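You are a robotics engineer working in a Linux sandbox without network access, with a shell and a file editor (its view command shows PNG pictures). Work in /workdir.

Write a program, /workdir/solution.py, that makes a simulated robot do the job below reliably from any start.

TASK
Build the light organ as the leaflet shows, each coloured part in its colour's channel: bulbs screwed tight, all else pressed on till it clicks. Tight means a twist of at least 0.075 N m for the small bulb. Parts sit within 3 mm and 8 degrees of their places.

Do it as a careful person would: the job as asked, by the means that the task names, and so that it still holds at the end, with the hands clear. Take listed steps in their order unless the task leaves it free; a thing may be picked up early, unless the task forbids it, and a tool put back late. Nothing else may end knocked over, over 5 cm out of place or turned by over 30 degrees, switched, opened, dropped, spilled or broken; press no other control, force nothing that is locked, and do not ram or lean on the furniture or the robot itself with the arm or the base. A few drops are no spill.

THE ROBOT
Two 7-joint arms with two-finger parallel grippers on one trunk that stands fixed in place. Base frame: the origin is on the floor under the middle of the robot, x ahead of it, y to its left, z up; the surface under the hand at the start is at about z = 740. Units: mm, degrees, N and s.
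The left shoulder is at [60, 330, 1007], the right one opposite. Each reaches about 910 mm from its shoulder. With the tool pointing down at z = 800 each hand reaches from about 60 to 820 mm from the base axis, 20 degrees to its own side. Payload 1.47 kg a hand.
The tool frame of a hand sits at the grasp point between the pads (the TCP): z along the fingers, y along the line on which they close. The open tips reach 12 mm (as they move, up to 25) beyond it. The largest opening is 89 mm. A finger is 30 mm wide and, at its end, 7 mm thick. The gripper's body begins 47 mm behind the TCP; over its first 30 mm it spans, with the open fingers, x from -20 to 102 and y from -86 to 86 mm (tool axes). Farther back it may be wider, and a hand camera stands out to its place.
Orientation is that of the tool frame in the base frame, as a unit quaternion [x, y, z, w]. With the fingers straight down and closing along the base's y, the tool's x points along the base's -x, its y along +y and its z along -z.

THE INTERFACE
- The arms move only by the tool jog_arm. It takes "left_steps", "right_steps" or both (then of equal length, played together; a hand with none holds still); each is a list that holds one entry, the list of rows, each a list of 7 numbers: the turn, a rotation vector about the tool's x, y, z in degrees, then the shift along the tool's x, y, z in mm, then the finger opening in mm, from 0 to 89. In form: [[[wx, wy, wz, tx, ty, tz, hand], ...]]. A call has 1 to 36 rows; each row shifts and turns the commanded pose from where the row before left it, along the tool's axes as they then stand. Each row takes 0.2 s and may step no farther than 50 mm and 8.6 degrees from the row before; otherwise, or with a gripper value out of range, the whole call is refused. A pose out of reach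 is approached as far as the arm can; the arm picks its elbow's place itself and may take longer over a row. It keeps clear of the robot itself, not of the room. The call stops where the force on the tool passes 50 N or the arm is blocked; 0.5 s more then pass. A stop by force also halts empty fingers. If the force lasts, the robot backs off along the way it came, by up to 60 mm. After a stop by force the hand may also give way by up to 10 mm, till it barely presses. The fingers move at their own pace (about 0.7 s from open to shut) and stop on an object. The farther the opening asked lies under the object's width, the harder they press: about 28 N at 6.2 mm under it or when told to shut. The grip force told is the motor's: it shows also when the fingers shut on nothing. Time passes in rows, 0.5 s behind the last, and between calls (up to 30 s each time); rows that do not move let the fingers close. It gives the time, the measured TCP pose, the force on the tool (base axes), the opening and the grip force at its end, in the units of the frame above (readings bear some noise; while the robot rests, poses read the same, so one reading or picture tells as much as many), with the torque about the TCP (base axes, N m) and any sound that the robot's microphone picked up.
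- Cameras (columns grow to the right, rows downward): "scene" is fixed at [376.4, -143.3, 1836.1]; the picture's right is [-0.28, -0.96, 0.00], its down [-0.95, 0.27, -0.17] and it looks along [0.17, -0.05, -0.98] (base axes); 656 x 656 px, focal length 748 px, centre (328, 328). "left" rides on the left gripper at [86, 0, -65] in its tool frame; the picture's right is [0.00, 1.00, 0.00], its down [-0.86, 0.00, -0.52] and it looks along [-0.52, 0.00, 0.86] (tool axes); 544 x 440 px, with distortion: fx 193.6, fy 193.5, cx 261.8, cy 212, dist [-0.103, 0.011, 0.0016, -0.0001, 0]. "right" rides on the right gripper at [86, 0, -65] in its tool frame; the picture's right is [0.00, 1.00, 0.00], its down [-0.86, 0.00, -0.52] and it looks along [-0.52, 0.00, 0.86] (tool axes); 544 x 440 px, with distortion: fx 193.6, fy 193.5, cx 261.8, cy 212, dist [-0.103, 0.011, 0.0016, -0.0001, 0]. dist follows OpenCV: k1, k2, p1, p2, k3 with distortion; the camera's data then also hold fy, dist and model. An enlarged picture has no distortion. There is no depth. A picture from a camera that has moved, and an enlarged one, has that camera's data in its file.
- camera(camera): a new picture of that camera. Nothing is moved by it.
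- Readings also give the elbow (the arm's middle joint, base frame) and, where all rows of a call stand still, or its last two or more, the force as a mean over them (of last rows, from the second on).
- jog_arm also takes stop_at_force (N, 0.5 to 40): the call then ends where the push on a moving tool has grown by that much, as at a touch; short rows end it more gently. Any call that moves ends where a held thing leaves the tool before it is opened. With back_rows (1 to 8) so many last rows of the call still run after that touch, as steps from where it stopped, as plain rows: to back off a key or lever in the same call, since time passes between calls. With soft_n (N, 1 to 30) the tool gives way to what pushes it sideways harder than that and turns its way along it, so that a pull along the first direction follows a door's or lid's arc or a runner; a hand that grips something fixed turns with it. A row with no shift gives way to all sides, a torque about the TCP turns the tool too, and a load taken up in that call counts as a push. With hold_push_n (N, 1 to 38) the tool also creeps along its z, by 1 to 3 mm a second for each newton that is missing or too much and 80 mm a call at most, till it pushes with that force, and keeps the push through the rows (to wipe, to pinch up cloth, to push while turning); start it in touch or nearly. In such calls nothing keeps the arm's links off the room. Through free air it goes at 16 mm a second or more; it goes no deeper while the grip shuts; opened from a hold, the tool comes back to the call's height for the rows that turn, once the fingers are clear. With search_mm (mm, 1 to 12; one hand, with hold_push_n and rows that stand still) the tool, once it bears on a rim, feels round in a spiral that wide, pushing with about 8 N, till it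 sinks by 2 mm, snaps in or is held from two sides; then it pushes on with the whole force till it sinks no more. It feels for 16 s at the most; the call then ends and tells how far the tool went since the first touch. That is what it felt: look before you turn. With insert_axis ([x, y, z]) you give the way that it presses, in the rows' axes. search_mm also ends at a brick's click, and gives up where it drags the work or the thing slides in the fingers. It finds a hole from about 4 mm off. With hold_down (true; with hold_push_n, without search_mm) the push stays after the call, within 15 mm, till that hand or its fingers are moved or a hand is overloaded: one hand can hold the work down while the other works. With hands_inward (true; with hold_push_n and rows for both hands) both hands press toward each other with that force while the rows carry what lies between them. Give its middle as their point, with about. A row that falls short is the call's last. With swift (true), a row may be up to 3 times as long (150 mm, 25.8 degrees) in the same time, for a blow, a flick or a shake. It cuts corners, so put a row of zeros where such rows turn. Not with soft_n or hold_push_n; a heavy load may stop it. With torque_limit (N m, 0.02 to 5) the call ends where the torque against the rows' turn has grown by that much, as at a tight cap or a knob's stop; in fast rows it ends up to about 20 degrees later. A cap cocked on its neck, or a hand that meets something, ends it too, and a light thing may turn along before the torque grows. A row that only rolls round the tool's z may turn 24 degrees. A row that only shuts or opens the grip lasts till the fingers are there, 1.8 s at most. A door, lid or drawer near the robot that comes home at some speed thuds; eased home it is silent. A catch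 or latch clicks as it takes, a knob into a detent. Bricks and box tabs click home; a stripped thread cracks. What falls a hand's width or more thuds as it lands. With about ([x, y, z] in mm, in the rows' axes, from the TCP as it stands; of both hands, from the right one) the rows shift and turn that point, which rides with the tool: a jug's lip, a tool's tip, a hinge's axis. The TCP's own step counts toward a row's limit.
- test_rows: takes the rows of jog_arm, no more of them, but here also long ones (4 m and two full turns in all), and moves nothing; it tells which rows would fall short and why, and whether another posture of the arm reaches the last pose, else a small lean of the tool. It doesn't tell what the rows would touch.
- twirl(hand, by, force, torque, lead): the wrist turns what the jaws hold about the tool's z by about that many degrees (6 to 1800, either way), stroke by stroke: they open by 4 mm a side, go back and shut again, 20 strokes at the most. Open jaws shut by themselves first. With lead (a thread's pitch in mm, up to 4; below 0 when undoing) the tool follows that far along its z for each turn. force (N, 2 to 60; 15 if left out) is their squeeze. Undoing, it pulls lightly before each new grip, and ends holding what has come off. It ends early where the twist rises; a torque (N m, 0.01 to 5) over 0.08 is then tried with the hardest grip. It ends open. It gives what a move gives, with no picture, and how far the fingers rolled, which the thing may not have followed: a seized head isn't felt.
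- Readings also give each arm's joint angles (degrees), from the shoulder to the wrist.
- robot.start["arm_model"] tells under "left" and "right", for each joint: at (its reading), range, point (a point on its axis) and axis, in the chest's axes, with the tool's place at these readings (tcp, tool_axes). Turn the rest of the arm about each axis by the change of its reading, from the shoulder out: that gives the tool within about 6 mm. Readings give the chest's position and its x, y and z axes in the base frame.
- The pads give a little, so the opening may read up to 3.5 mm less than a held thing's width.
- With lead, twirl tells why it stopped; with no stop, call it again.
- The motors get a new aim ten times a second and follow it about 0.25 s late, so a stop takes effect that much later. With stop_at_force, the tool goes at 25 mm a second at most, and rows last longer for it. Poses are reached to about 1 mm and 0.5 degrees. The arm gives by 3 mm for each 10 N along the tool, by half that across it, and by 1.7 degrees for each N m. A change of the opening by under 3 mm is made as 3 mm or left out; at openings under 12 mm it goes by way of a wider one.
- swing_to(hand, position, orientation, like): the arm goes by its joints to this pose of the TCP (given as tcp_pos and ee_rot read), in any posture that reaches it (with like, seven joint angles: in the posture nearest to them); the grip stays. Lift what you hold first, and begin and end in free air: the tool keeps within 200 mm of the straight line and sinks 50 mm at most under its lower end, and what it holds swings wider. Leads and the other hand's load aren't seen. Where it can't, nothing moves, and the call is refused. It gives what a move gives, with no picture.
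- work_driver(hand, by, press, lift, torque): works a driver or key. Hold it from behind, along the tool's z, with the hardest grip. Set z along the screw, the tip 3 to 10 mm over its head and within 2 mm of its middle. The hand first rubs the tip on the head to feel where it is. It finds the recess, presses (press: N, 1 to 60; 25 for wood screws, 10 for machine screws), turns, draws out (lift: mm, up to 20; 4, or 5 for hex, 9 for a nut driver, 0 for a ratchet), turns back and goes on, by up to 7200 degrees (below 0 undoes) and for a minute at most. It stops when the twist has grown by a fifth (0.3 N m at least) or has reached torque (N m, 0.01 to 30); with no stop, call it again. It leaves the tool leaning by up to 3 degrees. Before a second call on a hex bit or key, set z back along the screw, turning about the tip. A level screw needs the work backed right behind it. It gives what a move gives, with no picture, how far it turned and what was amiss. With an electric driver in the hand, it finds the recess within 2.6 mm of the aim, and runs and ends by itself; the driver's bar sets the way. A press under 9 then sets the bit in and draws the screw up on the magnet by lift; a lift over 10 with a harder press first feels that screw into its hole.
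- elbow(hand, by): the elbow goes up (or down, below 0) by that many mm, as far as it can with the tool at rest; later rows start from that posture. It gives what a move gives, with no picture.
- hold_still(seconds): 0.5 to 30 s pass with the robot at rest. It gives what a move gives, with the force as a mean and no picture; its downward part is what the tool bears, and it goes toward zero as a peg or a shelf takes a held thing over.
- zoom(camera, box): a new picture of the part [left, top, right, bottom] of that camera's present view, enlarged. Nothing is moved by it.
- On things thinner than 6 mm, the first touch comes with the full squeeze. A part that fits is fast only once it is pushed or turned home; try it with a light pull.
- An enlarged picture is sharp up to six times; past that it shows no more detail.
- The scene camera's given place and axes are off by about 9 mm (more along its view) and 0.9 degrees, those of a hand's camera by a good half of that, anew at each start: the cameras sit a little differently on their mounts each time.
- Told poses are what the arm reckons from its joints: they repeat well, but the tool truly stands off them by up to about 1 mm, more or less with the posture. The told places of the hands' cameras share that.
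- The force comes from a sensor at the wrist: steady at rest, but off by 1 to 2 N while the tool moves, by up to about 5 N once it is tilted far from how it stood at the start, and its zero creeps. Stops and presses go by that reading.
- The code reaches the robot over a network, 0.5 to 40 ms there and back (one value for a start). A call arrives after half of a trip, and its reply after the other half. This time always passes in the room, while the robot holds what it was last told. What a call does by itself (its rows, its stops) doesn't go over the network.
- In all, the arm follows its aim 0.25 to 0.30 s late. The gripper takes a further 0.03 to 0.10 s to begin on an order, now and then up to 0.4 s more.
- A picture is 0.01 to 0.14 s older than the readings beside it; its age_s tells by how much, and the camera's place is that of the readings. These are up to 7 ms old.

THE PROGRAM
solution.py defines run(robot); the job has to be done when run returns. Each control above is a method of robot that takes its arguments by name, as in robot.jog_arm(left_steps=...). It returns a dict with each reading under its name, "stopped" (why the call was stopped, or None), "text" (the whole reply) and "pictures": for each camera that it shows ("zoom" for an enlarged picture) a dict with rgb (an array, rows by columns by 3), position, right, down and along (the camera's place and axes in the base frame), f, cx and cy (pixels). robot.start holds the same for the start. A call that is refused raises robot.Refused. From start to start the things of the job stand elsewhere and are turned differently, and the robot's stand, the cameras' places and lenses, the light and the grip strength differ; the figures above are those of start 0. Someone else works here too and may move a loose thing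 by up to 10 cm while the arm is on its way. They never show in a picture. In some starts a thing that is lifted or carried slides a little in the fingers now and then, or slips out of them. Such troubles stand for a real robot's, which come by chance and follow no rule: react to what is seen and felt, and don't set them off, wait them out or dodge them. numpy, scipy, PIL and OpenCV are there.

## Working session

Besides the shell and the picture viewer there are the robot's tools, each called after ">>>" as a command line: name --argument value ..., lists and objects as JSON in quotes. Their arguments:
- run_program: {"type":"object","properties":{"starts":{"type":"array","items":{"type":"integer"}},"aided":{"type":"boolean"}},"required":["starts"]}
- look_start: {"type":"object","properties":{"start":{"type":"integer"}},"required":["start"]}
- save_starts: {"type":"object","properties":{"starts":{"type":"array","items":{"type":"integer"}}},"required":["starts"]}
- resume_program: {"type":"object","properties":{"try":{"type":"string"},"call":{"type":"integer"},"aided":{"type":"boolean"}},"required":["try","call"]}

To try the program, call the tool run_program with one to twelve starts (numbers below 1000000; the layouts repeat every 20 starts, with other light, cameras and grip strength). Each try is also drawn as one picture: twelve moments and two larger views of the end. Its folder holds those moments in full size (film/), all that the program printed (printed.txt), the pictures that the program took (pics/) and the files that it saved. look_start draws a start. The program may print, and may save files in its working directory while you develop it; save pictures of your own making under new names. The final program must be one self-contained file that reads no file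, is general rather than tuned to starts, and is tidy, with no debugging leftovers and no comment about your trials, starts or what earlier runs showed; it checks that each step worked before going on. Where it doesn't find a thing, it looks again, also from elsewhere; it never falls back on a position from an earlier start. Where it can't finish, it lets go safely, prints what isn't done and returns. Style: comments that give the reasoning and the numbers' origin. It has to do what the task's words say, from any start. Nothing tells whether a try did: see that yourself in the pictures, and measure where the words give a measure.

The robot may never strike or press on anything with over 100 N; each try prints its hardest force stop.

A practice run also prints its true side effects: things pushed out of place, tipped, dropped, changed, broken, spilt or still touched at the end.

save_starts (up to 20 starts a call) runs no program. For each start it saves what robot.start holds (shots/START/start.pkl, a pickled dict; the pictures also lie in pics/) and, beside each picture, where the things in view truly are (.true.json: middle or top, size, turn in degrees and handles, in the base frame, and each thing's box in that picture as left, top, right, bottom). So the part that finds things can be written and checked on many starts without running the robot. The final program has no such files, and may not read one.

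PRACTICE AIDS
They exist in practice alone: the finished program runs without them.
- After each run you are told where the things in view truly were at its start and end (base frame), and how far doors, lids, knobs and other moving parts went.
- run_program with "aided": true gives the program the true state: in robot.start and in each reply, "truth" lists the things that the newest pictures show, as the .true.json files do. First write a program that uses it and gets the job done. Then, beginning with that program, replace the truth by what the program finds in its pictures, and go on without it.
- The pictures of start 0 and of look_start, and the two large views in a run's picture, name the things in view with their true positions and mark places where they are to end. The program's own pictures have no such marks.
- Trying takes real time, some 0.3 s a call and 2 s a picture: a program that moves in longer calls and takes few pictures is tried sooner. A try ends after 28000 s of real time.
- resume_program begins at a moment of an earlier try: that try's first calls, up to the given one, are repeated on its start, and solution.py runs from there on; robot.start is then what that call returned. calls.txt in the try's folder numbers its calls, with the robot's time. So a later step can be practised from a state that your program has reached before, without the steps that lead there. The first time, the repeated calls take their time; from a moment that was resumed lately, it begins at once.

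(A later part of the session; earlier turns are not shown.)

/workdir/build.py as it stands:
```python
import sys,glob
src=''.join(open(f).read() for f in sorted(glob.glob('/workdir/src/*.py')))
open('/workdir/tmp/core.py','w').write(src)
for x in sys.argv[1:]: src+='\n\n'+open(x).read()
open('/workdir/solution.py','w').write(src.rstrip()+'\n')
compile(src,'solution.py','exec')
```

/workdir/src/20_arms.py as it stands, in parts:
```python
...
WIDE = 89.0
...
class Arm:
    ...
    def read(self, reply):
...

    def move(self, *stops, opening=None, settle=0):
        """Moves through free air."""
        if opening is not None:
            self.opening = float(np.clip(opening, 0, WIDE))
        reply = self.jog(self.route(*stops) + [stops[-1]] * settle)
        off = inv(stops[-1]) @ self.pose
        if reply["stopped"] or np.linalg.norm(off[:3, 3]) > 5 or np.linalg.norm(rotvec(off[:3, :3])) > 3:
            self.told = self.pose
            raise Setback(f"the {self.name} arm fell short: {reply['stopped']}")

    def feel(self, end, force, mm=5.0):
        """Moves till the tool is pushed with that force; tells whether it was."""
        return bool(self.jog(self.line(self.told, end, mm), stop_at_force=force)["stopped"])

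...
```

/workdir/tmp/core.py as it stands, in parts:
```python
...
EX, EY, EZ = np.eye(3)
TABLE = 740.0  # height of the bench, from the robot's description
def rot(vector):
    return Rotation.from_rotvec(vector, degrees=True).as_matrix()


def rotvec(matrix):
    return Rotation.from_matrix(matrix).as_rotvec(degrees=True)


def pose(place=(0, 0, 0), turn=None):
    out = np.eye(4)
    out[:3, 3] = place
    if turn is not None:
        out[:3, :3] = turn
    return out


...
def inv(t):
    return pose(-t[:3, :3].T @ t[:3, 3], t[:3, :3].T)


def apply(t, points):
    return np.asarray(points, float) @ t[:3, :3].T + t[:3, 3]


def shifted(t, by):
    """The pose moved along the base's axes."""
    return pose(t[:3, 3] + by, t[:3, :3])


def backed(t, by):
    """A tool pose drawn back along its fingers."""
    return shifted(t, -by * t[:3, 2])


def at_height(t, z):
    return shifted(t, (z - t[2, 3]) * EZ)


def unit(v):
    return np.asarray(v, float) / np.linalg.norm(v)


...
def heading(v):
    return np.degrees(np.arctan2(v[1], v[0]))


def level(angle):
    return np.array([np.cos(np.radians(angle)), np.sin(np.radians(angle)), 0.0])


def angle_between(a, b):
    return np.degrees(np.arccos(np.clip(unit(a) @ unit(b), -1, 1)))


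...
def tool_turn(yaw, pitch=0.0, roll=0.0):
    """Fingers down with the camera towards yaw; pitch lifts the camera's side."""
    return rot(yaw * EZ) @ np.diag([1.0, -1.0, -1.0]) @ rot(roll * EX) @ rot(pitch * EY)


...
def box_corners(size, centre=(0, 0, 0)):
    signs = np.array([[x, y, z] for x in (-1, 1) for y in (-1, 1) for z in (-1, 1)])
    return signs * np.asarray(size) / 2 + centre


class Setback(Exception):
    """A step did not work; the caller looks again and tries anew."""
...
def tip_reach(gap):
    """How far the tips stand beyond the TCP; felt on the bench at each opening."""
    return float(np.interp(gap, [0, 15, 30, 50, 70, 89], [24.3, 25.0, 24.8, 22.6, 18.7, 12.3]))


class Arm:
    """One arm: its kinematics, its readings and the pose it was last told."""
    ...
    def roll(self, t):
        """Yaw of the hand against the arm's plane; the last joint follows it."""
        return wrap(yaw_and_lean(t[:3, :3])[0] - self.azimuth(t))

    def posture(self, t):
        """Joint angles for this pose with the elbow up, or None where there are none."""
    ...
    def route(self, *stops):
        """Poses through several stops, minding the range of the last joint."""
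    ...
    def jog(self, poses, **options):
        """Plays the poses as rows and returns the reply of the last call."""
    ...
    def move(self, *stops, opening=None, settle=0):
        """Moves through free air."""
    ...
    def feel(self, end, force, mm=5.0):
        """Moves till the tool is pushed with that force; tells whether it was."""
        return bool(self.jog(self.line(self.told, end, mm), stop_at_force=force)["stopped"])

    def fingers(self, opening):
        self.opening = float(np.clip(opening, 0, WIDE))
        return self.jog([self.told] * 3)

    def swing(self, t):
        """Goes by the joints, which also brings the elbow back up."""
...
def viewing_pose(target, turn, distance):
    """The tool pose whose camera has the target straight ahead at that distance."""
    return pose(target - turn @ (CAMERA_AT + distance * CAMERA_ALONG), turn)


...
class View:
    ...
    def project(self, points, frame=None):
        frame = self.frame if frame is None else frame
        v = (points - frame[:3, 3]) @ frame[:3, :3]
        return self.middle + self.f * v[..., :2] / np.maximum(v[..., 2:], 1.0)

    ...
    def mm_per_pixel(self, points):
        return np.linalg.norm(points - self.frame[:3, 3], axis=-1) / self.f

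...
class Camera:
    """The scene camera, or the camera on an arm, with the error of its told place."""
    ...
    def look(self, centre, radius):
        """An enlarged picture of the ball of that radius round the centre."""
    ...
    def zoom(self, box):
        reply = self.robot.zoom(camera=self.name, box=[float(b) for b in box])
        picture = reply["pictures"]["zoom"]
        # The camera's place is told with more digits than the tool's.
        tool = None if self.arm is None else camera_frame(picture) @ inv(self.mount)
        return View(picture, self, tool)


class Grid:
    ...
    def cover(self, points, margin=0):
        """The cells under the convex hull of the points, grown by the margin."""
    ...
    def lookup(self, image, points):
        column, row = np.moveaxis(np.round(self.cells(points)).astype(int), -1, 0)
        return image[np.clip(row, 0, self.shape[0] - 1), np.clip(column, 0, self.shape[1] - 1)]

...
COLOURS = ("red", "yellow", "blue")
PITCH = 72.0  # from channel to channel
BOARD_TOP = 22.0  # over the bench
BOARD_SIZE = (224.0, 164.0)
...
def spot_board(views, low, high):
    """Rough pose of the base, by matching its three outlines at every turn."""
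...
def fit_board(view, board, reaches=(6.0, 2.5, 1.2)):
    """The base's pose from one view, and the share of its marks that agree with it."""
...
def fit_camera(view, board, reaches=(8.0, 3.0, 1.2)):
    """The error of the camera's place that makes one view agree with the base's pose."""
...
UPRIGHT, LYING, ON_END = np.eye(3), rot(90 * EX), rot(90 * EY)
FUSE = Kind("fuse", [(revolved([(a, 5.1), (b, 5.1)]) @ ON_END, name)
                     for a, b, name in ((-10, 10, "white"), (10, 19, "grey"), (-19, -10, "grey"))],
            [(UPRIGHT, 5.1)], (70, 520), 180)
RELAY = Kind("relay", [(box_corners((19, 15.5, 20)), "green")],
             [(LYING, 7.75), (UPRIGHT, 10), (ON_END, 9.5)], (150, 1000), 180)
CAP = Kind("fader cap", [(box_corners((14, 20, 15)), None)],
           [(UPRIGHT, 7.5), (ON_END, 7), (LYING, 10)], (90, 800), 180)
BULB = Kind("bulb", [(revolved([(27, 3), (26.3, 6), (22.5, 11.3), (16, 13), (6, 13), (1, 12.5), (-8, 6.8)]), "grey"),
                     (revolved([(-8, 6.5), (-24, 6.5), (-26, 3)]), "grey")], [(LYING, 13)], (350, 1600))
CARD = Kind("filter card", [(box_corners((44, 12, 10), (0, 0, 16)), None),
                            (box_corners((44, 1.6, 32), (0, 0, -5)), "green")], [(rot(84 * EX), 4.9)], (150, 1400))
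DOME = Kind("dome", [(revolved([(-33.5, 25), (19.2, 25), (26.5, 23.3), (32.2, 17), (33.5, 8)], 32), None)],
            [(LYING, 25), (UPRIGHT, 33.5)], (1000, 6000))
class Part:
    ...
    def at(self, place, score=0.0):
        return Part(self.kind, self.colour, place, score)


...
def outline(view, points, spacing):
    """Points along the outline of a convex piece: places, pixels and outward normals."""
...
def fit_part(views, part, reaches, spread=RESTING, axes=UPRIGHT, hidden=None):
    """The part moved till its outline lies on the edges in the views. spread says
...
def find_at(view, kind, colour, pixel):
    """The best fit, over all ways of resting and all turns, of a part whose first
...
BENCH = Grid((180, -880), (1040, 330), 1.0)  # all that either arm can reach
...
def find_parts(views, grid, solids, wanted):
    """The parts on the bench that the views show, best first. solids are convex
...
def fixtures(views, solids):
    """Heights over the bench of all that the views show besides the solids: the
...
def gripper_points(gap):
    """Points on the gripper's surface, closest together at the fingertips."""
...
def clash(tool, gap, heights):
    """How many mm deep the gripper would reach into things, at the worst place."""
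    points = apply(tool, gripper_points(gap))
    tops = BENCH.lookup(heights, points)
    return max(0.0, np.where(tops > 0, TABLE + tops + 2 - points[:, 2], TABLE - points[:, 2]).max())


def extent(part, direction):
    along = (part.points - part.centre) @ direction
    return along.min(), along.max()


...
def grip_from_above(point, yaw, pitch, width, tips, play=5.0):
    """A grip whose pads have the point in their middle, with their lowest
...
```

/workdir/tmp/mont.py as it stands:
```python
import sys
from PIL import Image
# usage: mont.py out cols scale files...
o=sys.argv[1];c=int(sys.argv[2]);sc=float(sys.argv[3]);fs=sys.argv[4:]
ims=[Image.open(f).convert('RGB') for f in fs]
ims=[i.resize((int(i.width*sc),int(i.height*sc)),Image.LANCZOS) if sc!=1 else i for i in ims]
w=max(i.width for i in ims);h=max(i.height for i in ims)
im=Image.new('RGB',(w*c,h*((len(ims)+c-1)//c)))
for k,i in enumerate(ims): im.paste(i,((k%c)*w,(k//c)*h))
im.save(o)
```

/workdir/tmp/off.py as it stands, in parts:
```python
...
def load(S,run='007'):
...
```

```bash
cd /workdir && cat > src/80_job.py <<'EOF'
# --------------------------------------------------------------------------
# The job
# --------------------------------------------------------------------------

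KIT = [(FUSE, None), (RELAY, None), (BULB, None)] + [(kind, c) for kind in (CAP, CARD, DOME) for c in COLOURS]

# The middle of each part when it is home, in the frame of the middle channel.
SEATS = {FUSE: (0, -24, 8), RELAY: (-16, -56, 10), CAP: (19, -54, 16), BULB: (0, 48, 33),
         CARD: (0, 5, 24), DOME: (0, 48, 33.5)}

# Size and middle of what stands on the board in each channel: relay frame,
# fader, fuse holder, card slot and lamp socket.
FITTINGS = [((24, 20, 6), (-16, -56, 3)), ((10, 28, 19), (19, -54, 9.5)), ((42, 15, 14), (0, -24, 7)),
            ((52, 11, 13), (0, 5, 6.5)), ((26, 26, 20), (0, 48, 10))]

PARKED = {"left": pose([230, 620, 960], tool_turn(60)), "right": pose([120, -660, 960], tool_turn(-80))}
WAITING = {"left": pose([330, 330, 930], tool_turn(0)), "right": pose([330, -520, 930], tool_turn(-30))}
HOVER = 70.0  # from here the hand camera sees the place of a grip, 30 degrees from above


class Job:
    def __init__(self, robot):
        self.robot = robot
        self.left, self.right = self.arms = Arm(robot, "left"), Arm(robot, "right")
        self.scene = Camera(robot, "scene")
        for arm in self.arms:
            arm.camera, arm.load = Camera(robot, arm.name, arm), None
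        self.board, self.fixed = None, None
        self.loose, self.fitted = [], {}

    # ---- Finding things

    def tiles(self):
        """The whole scene in nine enlarged pictures, with the arms out of the way."""
        for arm in self.arms:
            if not np.allclose(arm.told, PARKED[arm.name]):
                arm.swing(PARKED[arm.name])
        step = (self.scene.size[0] - 20) / 3
        return [self.scene.zoom([i * step, j * step, (i + 1) * step + 20, (j + 1) * step + 20])
                for i in range(3) for j in range(3)]

    def board_view(self, arm, roll, pitch, distance):
        """A pose from which the arm's camera sees the base, leaning out as far as it must."""
        centre = self.board[:3, 3]
        azimuth = heading(centre - arm.shoulder)
        for lean in range(0, 60, 10):
            t = viewing_pose(centre, rot(-lean * level(azimuth + 90)) @ tool_turn(azimuth + roll, pitch), distance)
            if arm.posture(t) is not None:
                return t
        return None

    def calibrate(self):
        tiles = self.tiles()
        self.board = spot_board(tiles, (280, -600), (760, 50))
        overview = self.scene.look(self.board[:3, 3], 150)
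        self.board = seen = fit_board(overview, self.board)[0]
        views, boards = [], []
        for arm, stations in ((self.right, ((-150, 12, 300), (-75, 0, 260), (0, 25, 340), (75, 0, 260), (150, 12, 300))),
                              (self.left, ((-150, 31, 330), (-60, 31, 300), (0, 31, 400), (60, 31, 300), (150, 31, 330)))):
            for station in stations:
                t = self.board_view(arm, *station)
                if t is None:
                    continue
                arm.swing(t)
                view = arm.camera.look(self.board[:3, 3], 130)
                if not views:
                    self.board = spot_board([view], self.board[:2, 3] - 50, self.board[:2, 3] + 50)
                board, share = fit_board(view, self.board, (14, 6, 2.5, 1.2))
                if share > 0.5:
                    views.append(view)
                    boards.append(board)
            arm.swing(PARKED[arm.name])
        self.board = calibrate(views, boards)
        self.scene.error = inv(overview.told) @ self.board @ inv(seen) @ overview.told
        self.scene.error = fit_camera(overview, self.board)[0]
        self.loose = find_parts(tiles, BENCH, self.solids(), KIT)
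        self.fixed = fixtures(tiles, self.solids() + [part.points for part in self.loose])

    def solids(self):
        """The base with all that is on it, as convex point sets."""
        boxes = [box_corners((*BOARD_SIZE, BOARD_TOP), (0, 0, -BOARD_TOP / 2))]
        boxes += [box_corners(size, centre) + k * PITCH * EX for size, centre in FITTINGS for k in (-1, 0, 1)]
        return [apply(self.board, points) for points in boxes + [part.points for part in self.fitted.values()]]

    def heights(self, without=None):
        """How high things stand over each cell of the bench."""
        heights = self.fixed.copy()
        for points in self.solids() + [part.points for part in self.loose if part is not without]:
            np.maximum(heights, points[:, 2].max() - TABLE, out=heights, where=BENCH.cover(points, 1))
        return heights

    def look_at(self, arm, part):
        """The part's pose from close by; its score tells whether it is still there."""
        view = arm.camera.look(part.centre, part.kind.radius + 15)
        first = part.kind.pieces[0][0]
        fits = [fit_part([view], part, (6, 4, 2, 1.5)),
                find_at(view, part.kind, part.colour, view.project(apply(part.pose, first.mean(0))))]
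        best = max(fits, key=lambda fit: fit.score + 0.03 * (fit is fits[0]))
        part.pose, part.score = best.pose, best.score
        return view

    # ---- Moving

    def travel(self, arm, goal, opening=None):
        """Up, across and down, no higher than needed to clear everything by 25 mm."""
        points = gripper_points(arm.gap)[::7]
        if arm.load is not None:
            points = np.vstack([points, arm.load.points])
        heights = cv2.dilate(self.heights(), np.ones((31, 31)))
        start = arm.told
        flat = [at_height(start, 0)] + [at_height(t, 0) for t in arm.route(at_height(goal, start[2, 3]))]
        swept = np.vstack([apply(t, points) for t in flat])
        z = (TABLE + 25 + np.maximum(BENCH.lookup(heights, swept), 50) - swept[:, 2]).max()
        arm.move(at_height(start, max(z, start[2, 3])), at_height(goal, max(z, goal[2, 3])), goal,
                 opening=opening)

    def make_way(self, arm):
        """Takes the other arm out of this one's way."""
        other = self.left if arm is self.right else self.right
        if other.hand * other.told[1, 3] > other.hand * WAITING[other.name][1, 3] + 5:
            self.travel(other, WAITING[other.name])

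    def reachable(self, arm, tool):
        return abs(arm.roll(tool)) < 160 and all(
            arm.posture(shifted(tool, up * EZ)) is not None for up in (HOVER + 40, 0))

    def plain_grips(self, part, pitches):
        """Grips round the middle of a part, across either of its level axes."""
        axes = [axis for axis in part.pose[:3, :3].T if abs(axis[2]) < 0.5]
        for pitch in pitches:
            for axis in axes:
                across = np.cross(EZ, unit(axis * [1, 1, 0]))
                low, high = extent(part, across)
                point = part.centre + across * (low + high) / 2
                tips = max(1.5, part.centre[2] - TABLE - 12)
                for yaw in (heading(axis), heading(-axis)):
                    yield grip_from_above(point, yaw, pitch, high - low, tips)

    def low_grip(self, part):
        """The left hand's grip on a lying part, which leaves its top end free."""
        top = part.pose[:3, 2]
        middle, tips = {RELAY: (-16.5, 1.5), CAP: (-15.5, 1.5), BULB: (-24.5, 4), CARD: (6, 1.2), DOME: (-8, 13)}[part.kind]
        width = 13.0 if part.kind is BULB else np.ptp(extent(part, unit(np.cross(EZ, top))))
        return grip_from_above(part.centre + middle * top, heading(-top), 0, width, tips)

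    def grasp(self, arm, part, grip):
        """From the hover down onto the part, and up with it."""
        arm.move(shifted(grip.tool, 30 * EZ), opening=grip.opening, settle=1)
        if arm.feel(grip.tool, 8):
            print('touched', arm.pose[2, 3] - grip.tool[2, 3], arm.force)
        arm.fingers(0)
        print('grasp', part, 'gap', arm.gap, 'of', round(grip.width, 1), arm.squeeze, arm.force)
        arm.load = part.at(inv(arm.pose) @ part.pose)
        self.loose.remove(part)
        arm.move(shifted(grip.tool, HOVER * EZ))

    def fetch(self, part, user, grip_for):
        """Lays the part where the hand that needs it can take it as it wants."""
        heights = self.heights(part)
        options = []
        for arm in self.arms:
            for grip in self.plain_grips(part, (0, 10, -10, 20, -20, 30, -30, 40)):
                if self.reachable(arm, grip.tool):
                    lean = angle_between(grip.tool[:3, 2], -EZ)
                    options.append((clash(grip.tool, grip.opening, heights) + lean / 20 + grip.width / 40, arm, grip, lean))
        _, arm, grip, lean = min(options, key=lambda option: option[0])
        self.make_way(arm)
        self.travel(arm, shifted(grip.tool, HOVER * EZ), grip.opening)
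        before = part.pose
        self.look_at(arm, part)
        print('fetch look', part, part.score, (part.centre - before[:3, 3]).round(1), 'lean', lean)
        grip.tool = part.pose @ inv(before) @ grip.tool
        grip.tool = min(self.plain_grips(part, (lean, -lean)),
                        key=lambda g: np.linalg.norm(g.tool[:3, :3] - arm.told[:3, :3])).tool
        self.grasp(arm, part, grip)
        room = cv2.distanceTransform((heights == 0).astype(np.uint8), cv2.DIST_L2, 3)
        spots = [np.array([x, y, part.centre[2]]) for x in range(320, 620, 20) for y in range(-260, 160, 20)]
        for spot in sorted(spots, key=lambda spot: -min(BENCH.lookup(room, spot), 70) + np.linalg.norm(spot[:2] - [420, -40]) / 20):
            for turn in sorted(range(-180, 180, 30), key=abs):
                there = part.at(pose(spot, rot(turn * EZ) @ part.pose[:3, :3]))
                tool, then = there.pose @ inv(arm.load.pose), grip_for(there)
                if abs(user.roll(then.tool)) < 130 and self.reachable(arm, tool) and self.reachable(user, then.tool) and \
                        clash(tool, grip.opening, heights) + clash(then.tool, then.opening, heights) == 0:
                    self.travel(arm, shifted(tool, 12 * EZ))
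                    arm.feel(shifted(tool, -0.5 * EZ), 5, 3)
                    arm.fingers(grip.opening)
                    arm.load = None
                    arm.move(shifted(tool, HOVER * EZ))
                    part.pose = there.pose
                    self.loose.append(part)
                    return
        raise Setback("no room")

    def hand_over(self):
        left, right, part = self.left, self.right, self.left.load
        down = unit([0, 1, -1])  # the way from the part's top end to its foot
        giving = np.column_stack([down, EX, np.cross(down, EX)])
        tool = pose(np.array([400, 20, 850]) - giving @ part.centre, giving)
        self.travel(left, tool)
        held = part.at(left.pose @ part.pose)
        depth = {RELAY: 9.5, CAP: 6, BULB: 27, CARD: 12, DOME: 30}[part.kind]
        along = -held.pose[:3, 2]
        side = max(held.pose[:3, :2].T, key=lambda axis: abs(axis[0]))
        side = side * np.sign(side[0])
        width = np.ptp(extent(held, np.cross(along, side)))
        take = pose(held.centre + along * (depth - part.kind.size[2] / 2 - tip_reach(width)),
                    np.column_stack([side, np.cross(along, side), along]))
        self.travel(right, backed(take, depth + 25), width + 12)
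        self.note('offer', [arm.camera.look(held.centre, 45) for arm in self.arms], held)
        if right.feel(take, 6, 5):
            print('touched in hand-over', right.force)
        right.fingers(0)
        print('taken gap', right.gap, 'of', width, right.force, left.force)
        self.note('both', [arm.camera.look(held.centre, 45) for arm in self.arms], held)
        left.fingers(left.gap + 12)
        left.load, right.load = None, part.at(inv(right.pose) @ held.pose)
        left.move(backed(left.told, 50))
        self.note('taken', [arm.camera.look(held.centre, 45) for arm in self.arms], held)


EOF
cat > exp/h.py <<'EOF'
import pickle,time,sys,traceback,re
class Rec:
    def __init__(s,robot): s.r=robot; s.start=robot.start; s.Refused=robot.Refused; s.n=0; s.truth=None; s.verbose=False; s.t=0
    def __getattr__(s,n):
        def f(**k):
            r=getattr(s.r,n)(**k); s.n+=1; s.t=r.get('time',s.t)
            if 'truth' in r: s.truth=r['truth']
            if not hasattr(Rec,'keys'): Rec.keys=set(s.start)
            extra={a:b for a,b in r.items() if a not in Rec.keys and a!='truth'}
            if n!='zoom' and (r['stopped'] or extra or s.verbose):
                lines=[l for l in r['text'].split('\n') if not re.match(r'(left|right)_|chest|time',l)]
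                print(f"  [{s.n} {n} t={s.t}]",{a:b for a,b in k.items() if 'steps' not in a},r['stopped'],extra,' | '.join(lines)[:700])
            return r
        return f
NOTES=[]
def dev_draw(v,part,n=300,r=None):
    p=v.project(part.centre); k=(r or part.kind.radius*1.2+12)/v.mm_per_pixel(part.centre)
    u=np.linspace(-k,k,n); P=np.stack(np.meshgrid(u,u),-1)+p
    im=cv2.remap(v.rgb,P[...,0].astype(np.float32),P[...,1].astype(np.float32),cv2.INTER_CUBIC)*1.2
    for pts,_ in part.kind.pieces:
        pl,px,nn=outline(v,apply(part.pose,pts),part.kind.radius/8)
        for q in (px-p+k)/(2*k)*(n-1): cv2.circle(im,(int(round(q[0])),int(round(q[1]))),1,(255,0,255),-1)
    return im
def note(self,tag,views,part,r=None):
    for v in views:
        im=dev_draw(v,part,r=r); cv2.putText(im,f"{self.robot.n} {tag} {v.camera.name[0]}",(2,14),0,0.5,(255,255,255))
        cv2.imwrite(f'n{len(NOTES):03d}.png',np.clip(im,0,255).astype(np.uint8)[...,::-1]); 
        NOTES.append(dict(tag=tag,cam=v.camera.name,rgb=np.clip(v.rgb,0,255).astype(np.uint8),frame=v.frame,f=v.f,middle=v.middle,tool=v.tool,kind=part.kind.name,colour=part.colour,pose=part.pose,
            tools={a.name:(a.pose,a.gap) for a in self.arms},board=self.board,truth=self.robot.truth))
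Job.note=note
def true_of(job,part):
    c=[t for t in (job.robot.truth or []) if part.kind.name.split()[-1] in t['name']]
    if not c: return None
    t=min(c,key=lambda t:np.linalg.norm(np.array(t['centre'])-part.centre))
    return (np.array(t['centre'])-part.centre).round(1),t['yaw'],t['tilt']
def harness(robot,body):
    out=sys.stdout; sys.stdout=open('log.txt','w',1); np.set_printoptions(suppress=True,precision=2,linewidth=200)
    try: body(Job(Rec(robot)))
    except Exception: traceback.print_exc(file=sys.stdout)
    pickle.dump(NOTES,open('notes.pkl','wb')); sys.stdout=out
EOF
cat > exp/e1.py <<'EOF'
def seat_of(job,kind,k): return job.board@pose(np.array(SEATS[kind])+(k-1)*PITCH*EX)
def watch(job,point):
    L=job.left; az=heading(point-L.shoulder)
    for d in (260,300,350,400):
        t=viewing_pose(point,tool_turn(az+180,-25) if False else tool_turn(az,0)@rot(0*EX),d)
        t=viewing_pose(point,rot(-30*level(az+90))@tool_turn(az+180,0),d)
        if L.posture(t) is not None: break
    t=viewing_pose(point,rot(-25*level(az+90))@tool_turn(az+150,0),300)
    L.swing(t)
def bpos(job):
    R=job.right; p=inv(job.board)@R.pose@R.load.pose
    return p[:3,3].round(2)
def try_insert(job,k,top,push=25):
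    R=job.right; part=R.load; kind=part.kind
    seat=seat_of(job,kind,k)
    opts=[seat@pose(turn=rot(a*EZ))@inv(part.pose) for a in ((0,180) if kind not in (BULB,DOME) else (0,90,180,270))]
    if kind is DOME: opts=[t for t in opts if abs(t[:3,1]@job.board[:3,0])>0.7]
    tool=min(opts,key=lambda t:abs(R.roll(t)))
    rim=top+kind.size[2]/2-SEATS[kind][2]
    job.travel(R,shifted(tool,(rim+6)*EZ))
    watch(job,seat[:3,3])
    def pics(tag):
        held=part.at(R.pose@part.pose)
        job.note(tag,[a.camera.look(held.centre,50) for a in job.arms],held); print(tag,'part in board',bpos(job),'force',R.force,'gap',R.gap,'true',true_of(job,held))
    pics('over')
    job.robot.verbose=True
    R.feel(shifted(tool,-3*EZ),5,2); pics('touch')
    return tool,pics
def release(job,pics,lift=45):
    R=job.right
    R.fingers(R.gap+8); pics('open'); held=R.load.at(R.pose@R.load.pose); R.load=None; job.robot.verbose=False
    R.move(shifted(R.told,lift*EZ))
    job.note('after',[a.camera.look(held.centre,50) for a in job.arms],held); print('after, true',true_of(job,held))
    job.left.swing(WAITING['left'])
    return held
def direct(job,kind,colour):
    R=job.right
    c=[p for p in job.loose if p.kind is kind and p.colour==colour and p.score>0.6]
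    part=min(c,key=lambda p:np.linalg.norm(p.centre-R.shoulder))
    def grip():
        gs=[grip_from_above(part.centre,heading(s*part.pose[:3,0]),0,kind.size[1],3 if kind is FUSE else 6) for s in (1,-1)]
        return min(gs,key=lambda g:abs(R.roll(g.tool)))
    job.make_way(R); job.travel(R,shifted(grip().tool,HOVER*EZ),grip().opening)
    v=job.look_at(R,part); job.note('look',[v],part); print('look',part,part.score,true_of(job,part))
    job.grasp(R,part,grip())
def body(job):
    job.calibrate(); R=job.right
    print('board',job.board[:3,3],heading(job.board[:3,0]))
    direct(job,FUSE,None)
    tool,pics=try_insert(job,1,14)
    R.jog([R.told]*10,hold_push_n=25); pics('pushed')
    release(job,pics)
    direct(job,CAP,'blue')
    tool,pics=try_insert(job,2,19)
    R.jog([R.told]*10,hold_push_n=25); pics('pushed')
    release(job,pics)
def run(robot): harness(robot,body)
EOF
python3 build.py exp/h.py exp/e1.py
```

```text
(no output)
```

>>> run_program --starts '[0]' --aided true

```text
start 0: the program ran to its end; ended at 76 s after 54 calls; force stops 0; side effects: none; picture: runs/008_start0/film.png
truly, at the start (base frame, mm): light organ base middle [400.0, -249.0, 761.0], turned -162.0 degrees; red filter card middle [398.0, -439.0, 745.0], turned -60.0 degrees; cartridge fuse middle [765.0, -236.0, 745.0], turned 71.0 degrees; lamp relay middle [461.0, -52.0, 748.0], turned 87.0 degrees; red fader cap middle [791.0, -313.0, 747.0], turned -89.0 degrees; small bulb middle [690.0, -128.0, 753.0], turned -99.0 degrees; red lamp dome middle [617.0, -291.0, 765.0], turned -44.0 degrees; yellow filter card middle [704.0, -197.0, 745.0], turned 173.0 degrees; cartridge fuse middle [533.0, 45.0, 745.0], turned -134.0 degrees; lamp relay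 middle [768.0, 53.0, 748.0], turned 80.0 degrees; yellow fader cap middle [476.0, -493.0, 747.0], turned 161.0 degrees; small bulb middle [741.0, -34.0, 753.0], turned -108.0 degrees; yellow lamp dome middle [761.0, -404.0, 765.0], turned -56.0 degrees; blue filter card middle [704.0, -272.0, 745.0], turned 36.0 degrees; cartridge fuse middle [595.0, 6.0, 745.0], turned -84.0 degrees; lamp relay middle [385.0, 81.0, 748.0], turned -157.0 degrees
truly, at the end (base frame, mm): light organ base middle [400.0, -249.0, 761.0], turned -162.0 degrees; red filter card middle [398.0, -439.0, 745.0], turned -60.0 degrees; cartridge fuse middle [765.0, -236.0, 745.0], turned 71.0 degrees; lamp relay middle [461.0, -52.0, 748.0], turned 87.0 degrees; red fader cap middle [791.0, -313.0, 747.0], turned -89.0 degrees; small bulb middle [690.0, -128.0, 753.0], turned -99.0 degrees; red lamp dome middle [617.0, -291.0, 765.0], turned -44.0 degrees; yellow filter card middle [704.0, -197.0, 745.0], turned 173.0 degrees; cartridge fuse middle [393.0, -226.0, 778.0], turned -162.0 degrees; lamp relay middle [768.0, 53.0, 748.0], turned 80.0 degrees; yellow fader cap middle [476.0, -493.0, 747.0], turned 161.0 degrees; small bulb middle [741.0, -34.0, 753.0], turned -108.0 degrees; yellow lamp dome middle [761.0, -404.0, 765.0], turned -56.0 degrees; blue filter card middle [704.0, -272.0, 745.0], turned 36.0 degrees; cartridge fuse middle [595.0, 6.0, 745.0], turned -84.0 degrees; lamp relay middle [385.0, 81.0, 748.0], turned -157.0 degrees
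```

```bash
cd /workdir && cat runs/008_start0/log.txt; python3 tmp/mont.py tmp/a.png 5 1 runs/008_start0/n0*.png
```

```text
board [ 398.99 -249.39  762.01] -162.55752230671595
  [35 jog_arm t=56.6] {} None {"right joints allow a turn about the tool's z of": [180.0, -200.0]} right joints allow a turn about the tool's z of: [180.0, -200.0]
look fuse 0.6207041434860966 (array([ 1.3,  1.1, -0.1]), -134.0, 0)
  [37 jog_arm t=57.7] {} None {"right joints allow a turn about the tool's z of": [210.0, -200.0]} right joints allow a turn about the tool's z of: [210.0, -200.0]
  [38 jog_arm t=59.5] {'stop_at_force': 8} None {"right joints allow a turn about the tool's z of": [210.0, -200.0]} right joints allow a turn about the tool's z of: [210.0, -200.0]
  [39 jog_arm t=60.9] {} None {'left_mean force': [0.05, -0.15, 0.15], 'right_mean force': [-0.14, 0.18, 0.41], "right joints allow a turn about the tool's z of": [210.0, -200.0]} right joints allow a turn about the tool's z of: [210.0, -200.0]
grasp fuse gap 10.1 of 10.2 27.8 [0.  0.3 0.4]
  [40 jog_arm t=62.0] {} None {"right joints allow a turn about the tool's z of": [180.0, -200.0]} right joints allow a turn about the tool's z of: [180.0, -200.0]
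  [41 jog_arm t=64.5] {} None {"right joints allow a turn about the tool's z of": [220.0, -170.0]} right joints allow a turn about the tool's z of: [220.0, -170.0]
over part in board [  0.6  -23.72  25.58] force [0.3 0.3 0.1] gap 10.1 true (array([ 1.7, -0.1, -0.6]), -163.0, 1)
  [45 jog_arm t=70.4] {'stop_at_force': 5} stopped in row 8 (right hand): the force on the tool changed by as much as was asked; the commanded pose now lies on the row's line, as far along as the tool got {"right joints allow a turn about the tool's z of": [220.0, -170.0], 'stopped in row 8 (right hand)': "the force on the tool changed by as much as was asked; the commanded pose now lies on the row's line, as far along as the tool got"} right joints allow a turn about the tool's z of: [220.0, -170.0] | stopped in row 8 (right hand): the force on the tool changed by as much as was asked; the commanded pose now lies on the row's line, as far along as the tool got
touch part in board [  0.05 -23.8   15.68] force [-0.5  0.3  1.5] gap 10.1 true (array([1.2, 0.7, 0.3]), -162.0, 1)
  [48 jog_arm t=73.1] {'hold_push_n': 25} None {'left_mean force': [-0.03, 0.06, 0.26], 'right_mean force': [-12.75, -3.83, 24.17], "right joints allow a turn about the tool's z of": [220.0, -170.0]} right joints allow a turn about the tool's z of: [220.0, -170.0]
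pushed part in board [  0.05 -23.8   15.58] force [-13.1  -4.1  24.8] gap 10.1 true (array([1.2, 0.7, 0.4]), -162.0, 0)
  [51 jog_arm t=75.5] {} None {'left_mean force': [-0.07, -0.05, 0.12], 'right_mean force': [-0.16, 0.11, 0.51], "right joints allow a turn about the tool's z of": [220.0, -170.0]} right joints allow a turn about the tool's z of: [220.0, -170.0]
open part in board [  0.05 -23.8   15.78] force [0.  0.1 0.4] gap 17.8 true (array([1.2, 0.7, 0.2]), -162.0, 1)
  [54 jog_arm t=76.3] {} None {"right joints allow a turn about the tool's z of": [220.0, -170.0]} right joints allow a turn about the tool's z of: [220.0, -170.0]
Traceback (most recent call last):
  File "solution.py", line 1171, in harness
    try: body(Job(Rec(robot)))
         ~~~~^^^^^^^^^^^^^^^^^
  File "solution.py", line 1227, in body
    release(job,pics)
    ~~~~~~~^^^^^^^^^^
  File "solution.py", line 1207, in release
    R.move(shifted(R.told,lift*EZ))
    ~~~~~~^^^^^^^^^^^^^^^^^^^^^^^^^
  File "solution.py", line 245, in move
    raise Setback(f"the {self.name} arm fell short: {reply['stopped']}")
<run_path>.Setback: the right arm fell short: None
```

View /workdir/tmp/a.png

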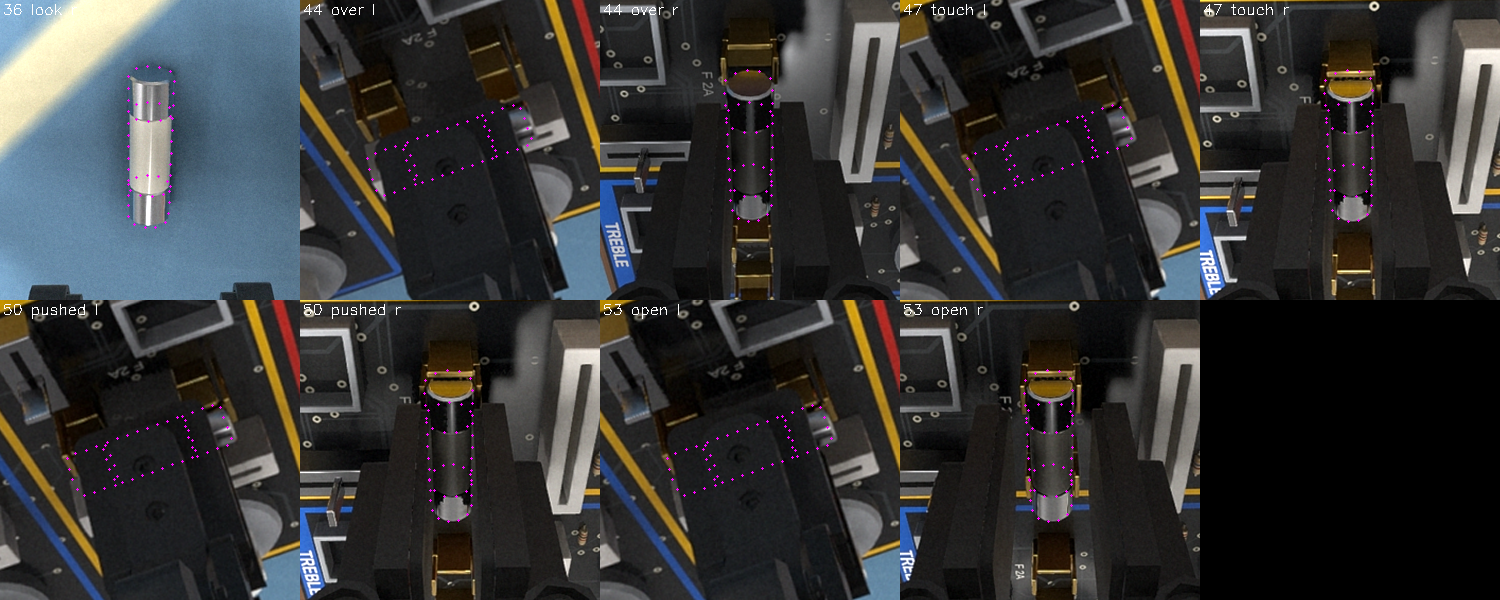

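```bash
cd /workdir && python3 - <<'EOF'
p='/workdir/src/20_arms.py'
s=open(p).read()
old=s[s.index('    def move(self'):s.index('    def feel(self')]
new='''    def move(self, *stops, opening=None):
        """Moves through free air and comes to rest."""
        if opening is not None:
            self.opening = float(np.clip(opening, 0, WIDE))
        reply = self.jog(self.route(*stops) + [stops[-1]] * 2)
        off = inv(stops[-1]) @ self.pose
        if reply["stopped"] or np.linalg.norm(off[:3, 3]) > 3 or np.linalg.norm(rotvec(off[:3, :3])) > 2:
            self.told = self.pose
            raise Setback(f"the {self.name} arm fell short by {np.linalg.norm(off[:3, 3]):.0f} mm: {reply['stopped']}")

'''
s=s.replace(old,new)
open(p,'w').write(s)
p='/workdir/src/80_job.py'
s=open(p).read()
s=s.replace(", settle=1)",")")
open(p,'w').write(s)
p='/workdir/exp/h.py'
s=open(p).read()
s=s.replace("if a not in Rec.keys and a!='truth'}","if a not in Rec.keys and a!='truth' and 'joints allow' not in a and 'mean force' not in a and 'stopped in' not in a}")
s=s.replace("r'(left|right)_|chest|time'","r'(left|right)[_ ]|chest|time'")
s=s.replace(""",r['stopped'],extra,' | '.join(lines)[:700])""",""",' | '.join(lines).replace("the force on the tool changed by as much as was asked; the commanded pose now lies on the row's line, as far along as the tool got",'touch')[:700])""")
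open(p,'w').write(s)
p='/workdir/exp/e1.py'
s=open(p).read()
s=s[:s.index('def body')]+'''def press(job,held,top,yaw,force=30):
    R=job.right
    ts=[pose(np.r_[held.centre[:2],job.board[2,3]+top+tip_reach(0)],tool_turn(heading(job.board[:3,0])+yaw+a)) for a in (0,180)]
    t=min(ts,key=lambda t:abs(R.roll(t)))
    job.travel(R,shifted(t,8*EZ),0)
    job.robot.verbose=True
    tipz=lambda: round(R.pose[2,3]-tip_reach(0)-job.board[2,3],2)
    R.feel(shifted(t,-15*EZ),4,2); print('press touch',tipz(),R.force)
    for f in (10,15,20,25,30,38):
        R.jog([R.told]*6,hold_push_n=f); print('pressed',f,tipz(),R.force)
    job.robot.verbose=False
    R.move(shifted(R.told,60*EZ),opening=50)
    job.note('pressed',[R.camera.look(held.centre,50)],held); print('pressed, true',true_of(job,held), 'board-z of held',held.centre[2]-job.board[2,3])
def ladder(job,pics):
    R=job.right
    for f in (8,15,25,38):
        R.jog([R.told]*8,hold_push_n=f); print('push',f,bpos(job),R.force)
    pics('pushed')
def turned(job,kind,colour):
    L=job.left
    c=[p for p in job.loose if p.kind is kind and p.colour==colour and p.score>0.6]
    part=min(c,key=lambda p:np.linalg.norm(p.centre-L.shoulder-[0,-300,0]))
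    if kind is RELAY:
        part.pose=pose(part.centre,rot(87*EZ)@LYING)
    g=job.low_grip(part)
    if not job.reachable(L,g.tool) or clash(g.tool,g.opening,job.heights(part))>0:
        job.fetch(part,L,job.low_grip); g=job.low_grip(part)
    job.make_way(L); job.travel(L,shifted(g.tool,HOVER*EZ),g.opening)
    v=job.look_at(L,part); job.note('look',[v],part); print('look',part,part.score,true_of(job,part))
    job.grasp(L,part,job.low_grip(part))
    job.hand_over(); job.make_way(job.right)
def body(job):
    job.calibrate(); R=job.right
    print('board',job.board[:3,3],heading(job.board[:3,0]))
    direct(job,FUSE,None)
    tool,pics=try_insert(job,1,14)
    held=release(job,pics); press(job,held,21,90)
    direct(job,CAP,'blue')
    tool,pics=try_insert(job,2,19); ladder(job,pics); release(job,pics)
    turned(job,RELAY,None)
    tool,pics=try_insert(job,1,6); ladder(job,pics); release(job,pics)
    turned(job,CARD,'red')
    tool,pics=try_insert(job,0,13); ladder(job,pics); release(job,pics)
    turned(job,BULB,None)
    tool,pics=try_insert(job,0,20)
    R.jog([R.told]*8,hold_push_n=6); pics('pushed')
    for i in range(2):
        R.read(job.robot.twirl(hand='right',by=1500,force=20,torque=0.1,lead=2.8)); R.told=R.pose; R.opening=R.gap; print('twirled',bpos(job),R.gap)
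    release(job,pics)
    turned(job,DOME,'red')
    tool,pics=try_insert(job,0,5); ladder(job,pics); release(job,pics)
def run(robot): harness(robot,body)
'''
open(p,'w').write(s)
EOF
python3 build.py exp/h.py exp/e1.py
```

```text
(no output)
```

>>> run_program --starts '[0]' --aided true

```text
start 0: the program ran to its end; ended at 94 s after 63 calls; force stops 0; side effects: none; picture: runs/009_start0/film.png
truly, at the start (base frame, mm): light organ base middle [400.0, -249.0, 761.0], turned -162.0 degrees; red filter card middle [398.0, -439.0, 745.0], turned -60.0 degrees; cartridge fuse middle [765.0, -236.0, 745.0], turned 71.0 degrees; lamp relay middle [461.0, -52.0, 748.0], turned 87.0 degrees; red fader cap middle [791.0, -313.0, 747.0], turned -89.0 degrees; small bulb middle [690.0, -128.0, 753.0], turned -99.0 degrees; red lamp dome middle [617.0, -291.0, 765.0], turned -44.0 degrees; yellow filter card middle [704.0, -197.0, 745.0], turned 173.0 degrees; cartridge fuse middle [533.0, 45.0, 745.0], turned -134.0 degrees; lamp relay middle [768.0, 53.0, 748.0], turned 80.0 degrees; yellow fader cap middle [476.0, -493.0, 747.0], turned 161.0 degrees; small bulb middle [741.0, -34.0, 753.0], turned -108.0 degrees; yellow lamp dome middle [761.0, -404.0, 765.0], turned -56.0 degrees; blue filter card middle [704.0, -272.0, 745.0], turned 36.0 degrees; cartridge fuse middle [595.0, 6.0, 745.0], turned -84.0 degrees; lamp relay middle [385.0, 81.0, 748.0], turned -157.0 degrees
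truly, at the end (base frame, mm): light organ base middle [400.0, -249.0, 761.0], turned -162.0 degrees; red filter card middle [398.0, -439.0, 745.0], turned -60.0 degrees; cartridge fuse middle [765.0, -236.0, 745.0], turned 71.0 degrees; lamp relay middle [461.0, -52.0, 748.0], turned 87.0 degrees; red fader cap middle [791.0, -313.0, 747.0], turned -89.0 degrees; small bulb middle [690.0, -128.0, 753.0], turned -99.0 degrees; red lamp dome middle [617.0, -291.0, 765.0], turned -44.0 degrees; yellow filter card middle [704.0, -197.0, 745.0], turned 173.0 degrees; cartridge fuse middle [397.0, -225.0, 777.0], turned -160.0 degrees; lamp relay middle [768.0, 53.0, 748.0], turned 80.0 degrees; yellow fader cap middle [476.0, -493.0, 747.0], turned 161.0 degrees; small bulb middle [741.0, -34.0, 753.0], turned -108.0 degrees; yellow lamp dome middle [761.0, -404.0, 765.0], turned -56.0 degrees; blue filter card middle [704.0, -272.0, 745.0], turned 36.0 degrees; cartridge fuse middle [595.0, 6.0, 745.0], turned -84.0 degrees; lamp relay middle [385.0, 81.0, 748.0], turned -157.0 degrees
```

```bash
cd /workdir && D=$(ls -d runs/* | tail -1); cat $D/log.txt; python3 tmp/mont.py tmp/a.png 8 0.62 $(ls $D/n0*.png | tail -n +8 | head -56)
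```

```text
board [ 398.99 -249.4   762.28] -162.55332334765944
look fuse 0.6214034555459131 (array([ 1.5,  1.3, -0.1]), -134.0, 0)
grasp fuse gap 10.1 of 10.2 28.5 [-0.1  0.   0.1]
over part in board [  0.53 -24.17  26.12] force [0.  0.1 0.2] gap 10.1 true (array([ 0.8,  1.5, -0.4]), -162.0, 0)
  [45 jog_arm t=69.8] {'stop_at_force': 5} stopped in row 7 (right hand): touch
touch part in board [  0.08 -23.92  17.02] force [0.  0.4 0.4] gap 10.1 true (array([1.3, 1.6, 0.7]), -162.0, 0)
  [48 jog_arm t=71.3] {} 
open part in board [  0.08 -23.92  17.02] force [0.  0.3 0.5] gap 17.8 true (array([ 4.3,  1.6, -2.3]), -158.0, 12)
after, true (array([ 4.3,  1.6, -2.3]), -158.0, 12)
  [56 jog_arm t=82.0] {'stop_at_force': 4} stopped in row 7 (right hand): touch
press touch 19.62 [-0.4  0.2  1.2]
  [57 jog_arm t=83.8] {'hold_push_n': 10} 
pressed 10 19.42 [-2.4 -0.9  9.5]
  [58 jog_arm t=85.6] {'hold_push_n': 15} 
pressed 15 19.42 [-4.4 -2.7 13.2]
  [59 jog_arm t=87.3] {'hold_push_n': 20} 
pressed 20 19.32 [-7.2 -3.  19.7]
  [60 jog_arm t=89.1] {'hold_push_n': 25} 
pressed 25 19.22 [-9.  -3.3 23.1]
  [61 jog_arm t=90.9] {'hold_push_n': 30} 
pressed 30 19.12 [-13.2  -4.   32.6]
  [62 jog_arm t=92.7] {'hold_push_n': 38} 
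pressed 38 19.02 [-14.1  -5.2  37.8]
Traceback (most recent call last):
  File "solution.py", line 1171, in harness
    try: body(Job(Rec(robot)))
         ~~~~^^^^^^^^^^^^^^^^^
  File "solution.py", line 1257, in body
    held=release(job,pics); press(job,held,21,90)
                            ~~~~~^^^^^^^^^^^^^^^^
  File "solution.py", line 1232, in press
    R.move(shifted(R.told,60*EZ),opening=50)
    ~~~~~~^^^^^^^^^^^^^^^^^^^^^^^^^^^^^^^^^^
  File "solution.py", line 245, in move
    raise Setback(f"the {self.name} arm fell short by {np.linalg.norm(off[:3, 3]):.0f} mm: {reply['stopped']}")
<run_path>.Setback: the right arm fell short by 13 mm: None
```

```bash
cd /workdir && D=runs/009_start0; python3 tmp/mont.py tmp/a.png 4 1.2 $(ls $D/n0*.png | tail -n +2); ls runs/004_start2/pics/*zoom.png | head -3; python3 tmp/mont.py tmp/b.png 4 0.7 $(ls runs/004_start2/pics/*zoom.png | sed -n '11,18p')
```

```text
runs/004_start2/pics/004_zoom.png
runs/004_start2/pics/006_zoom.png
runs/004_start2/pics/008_zoom.png
```

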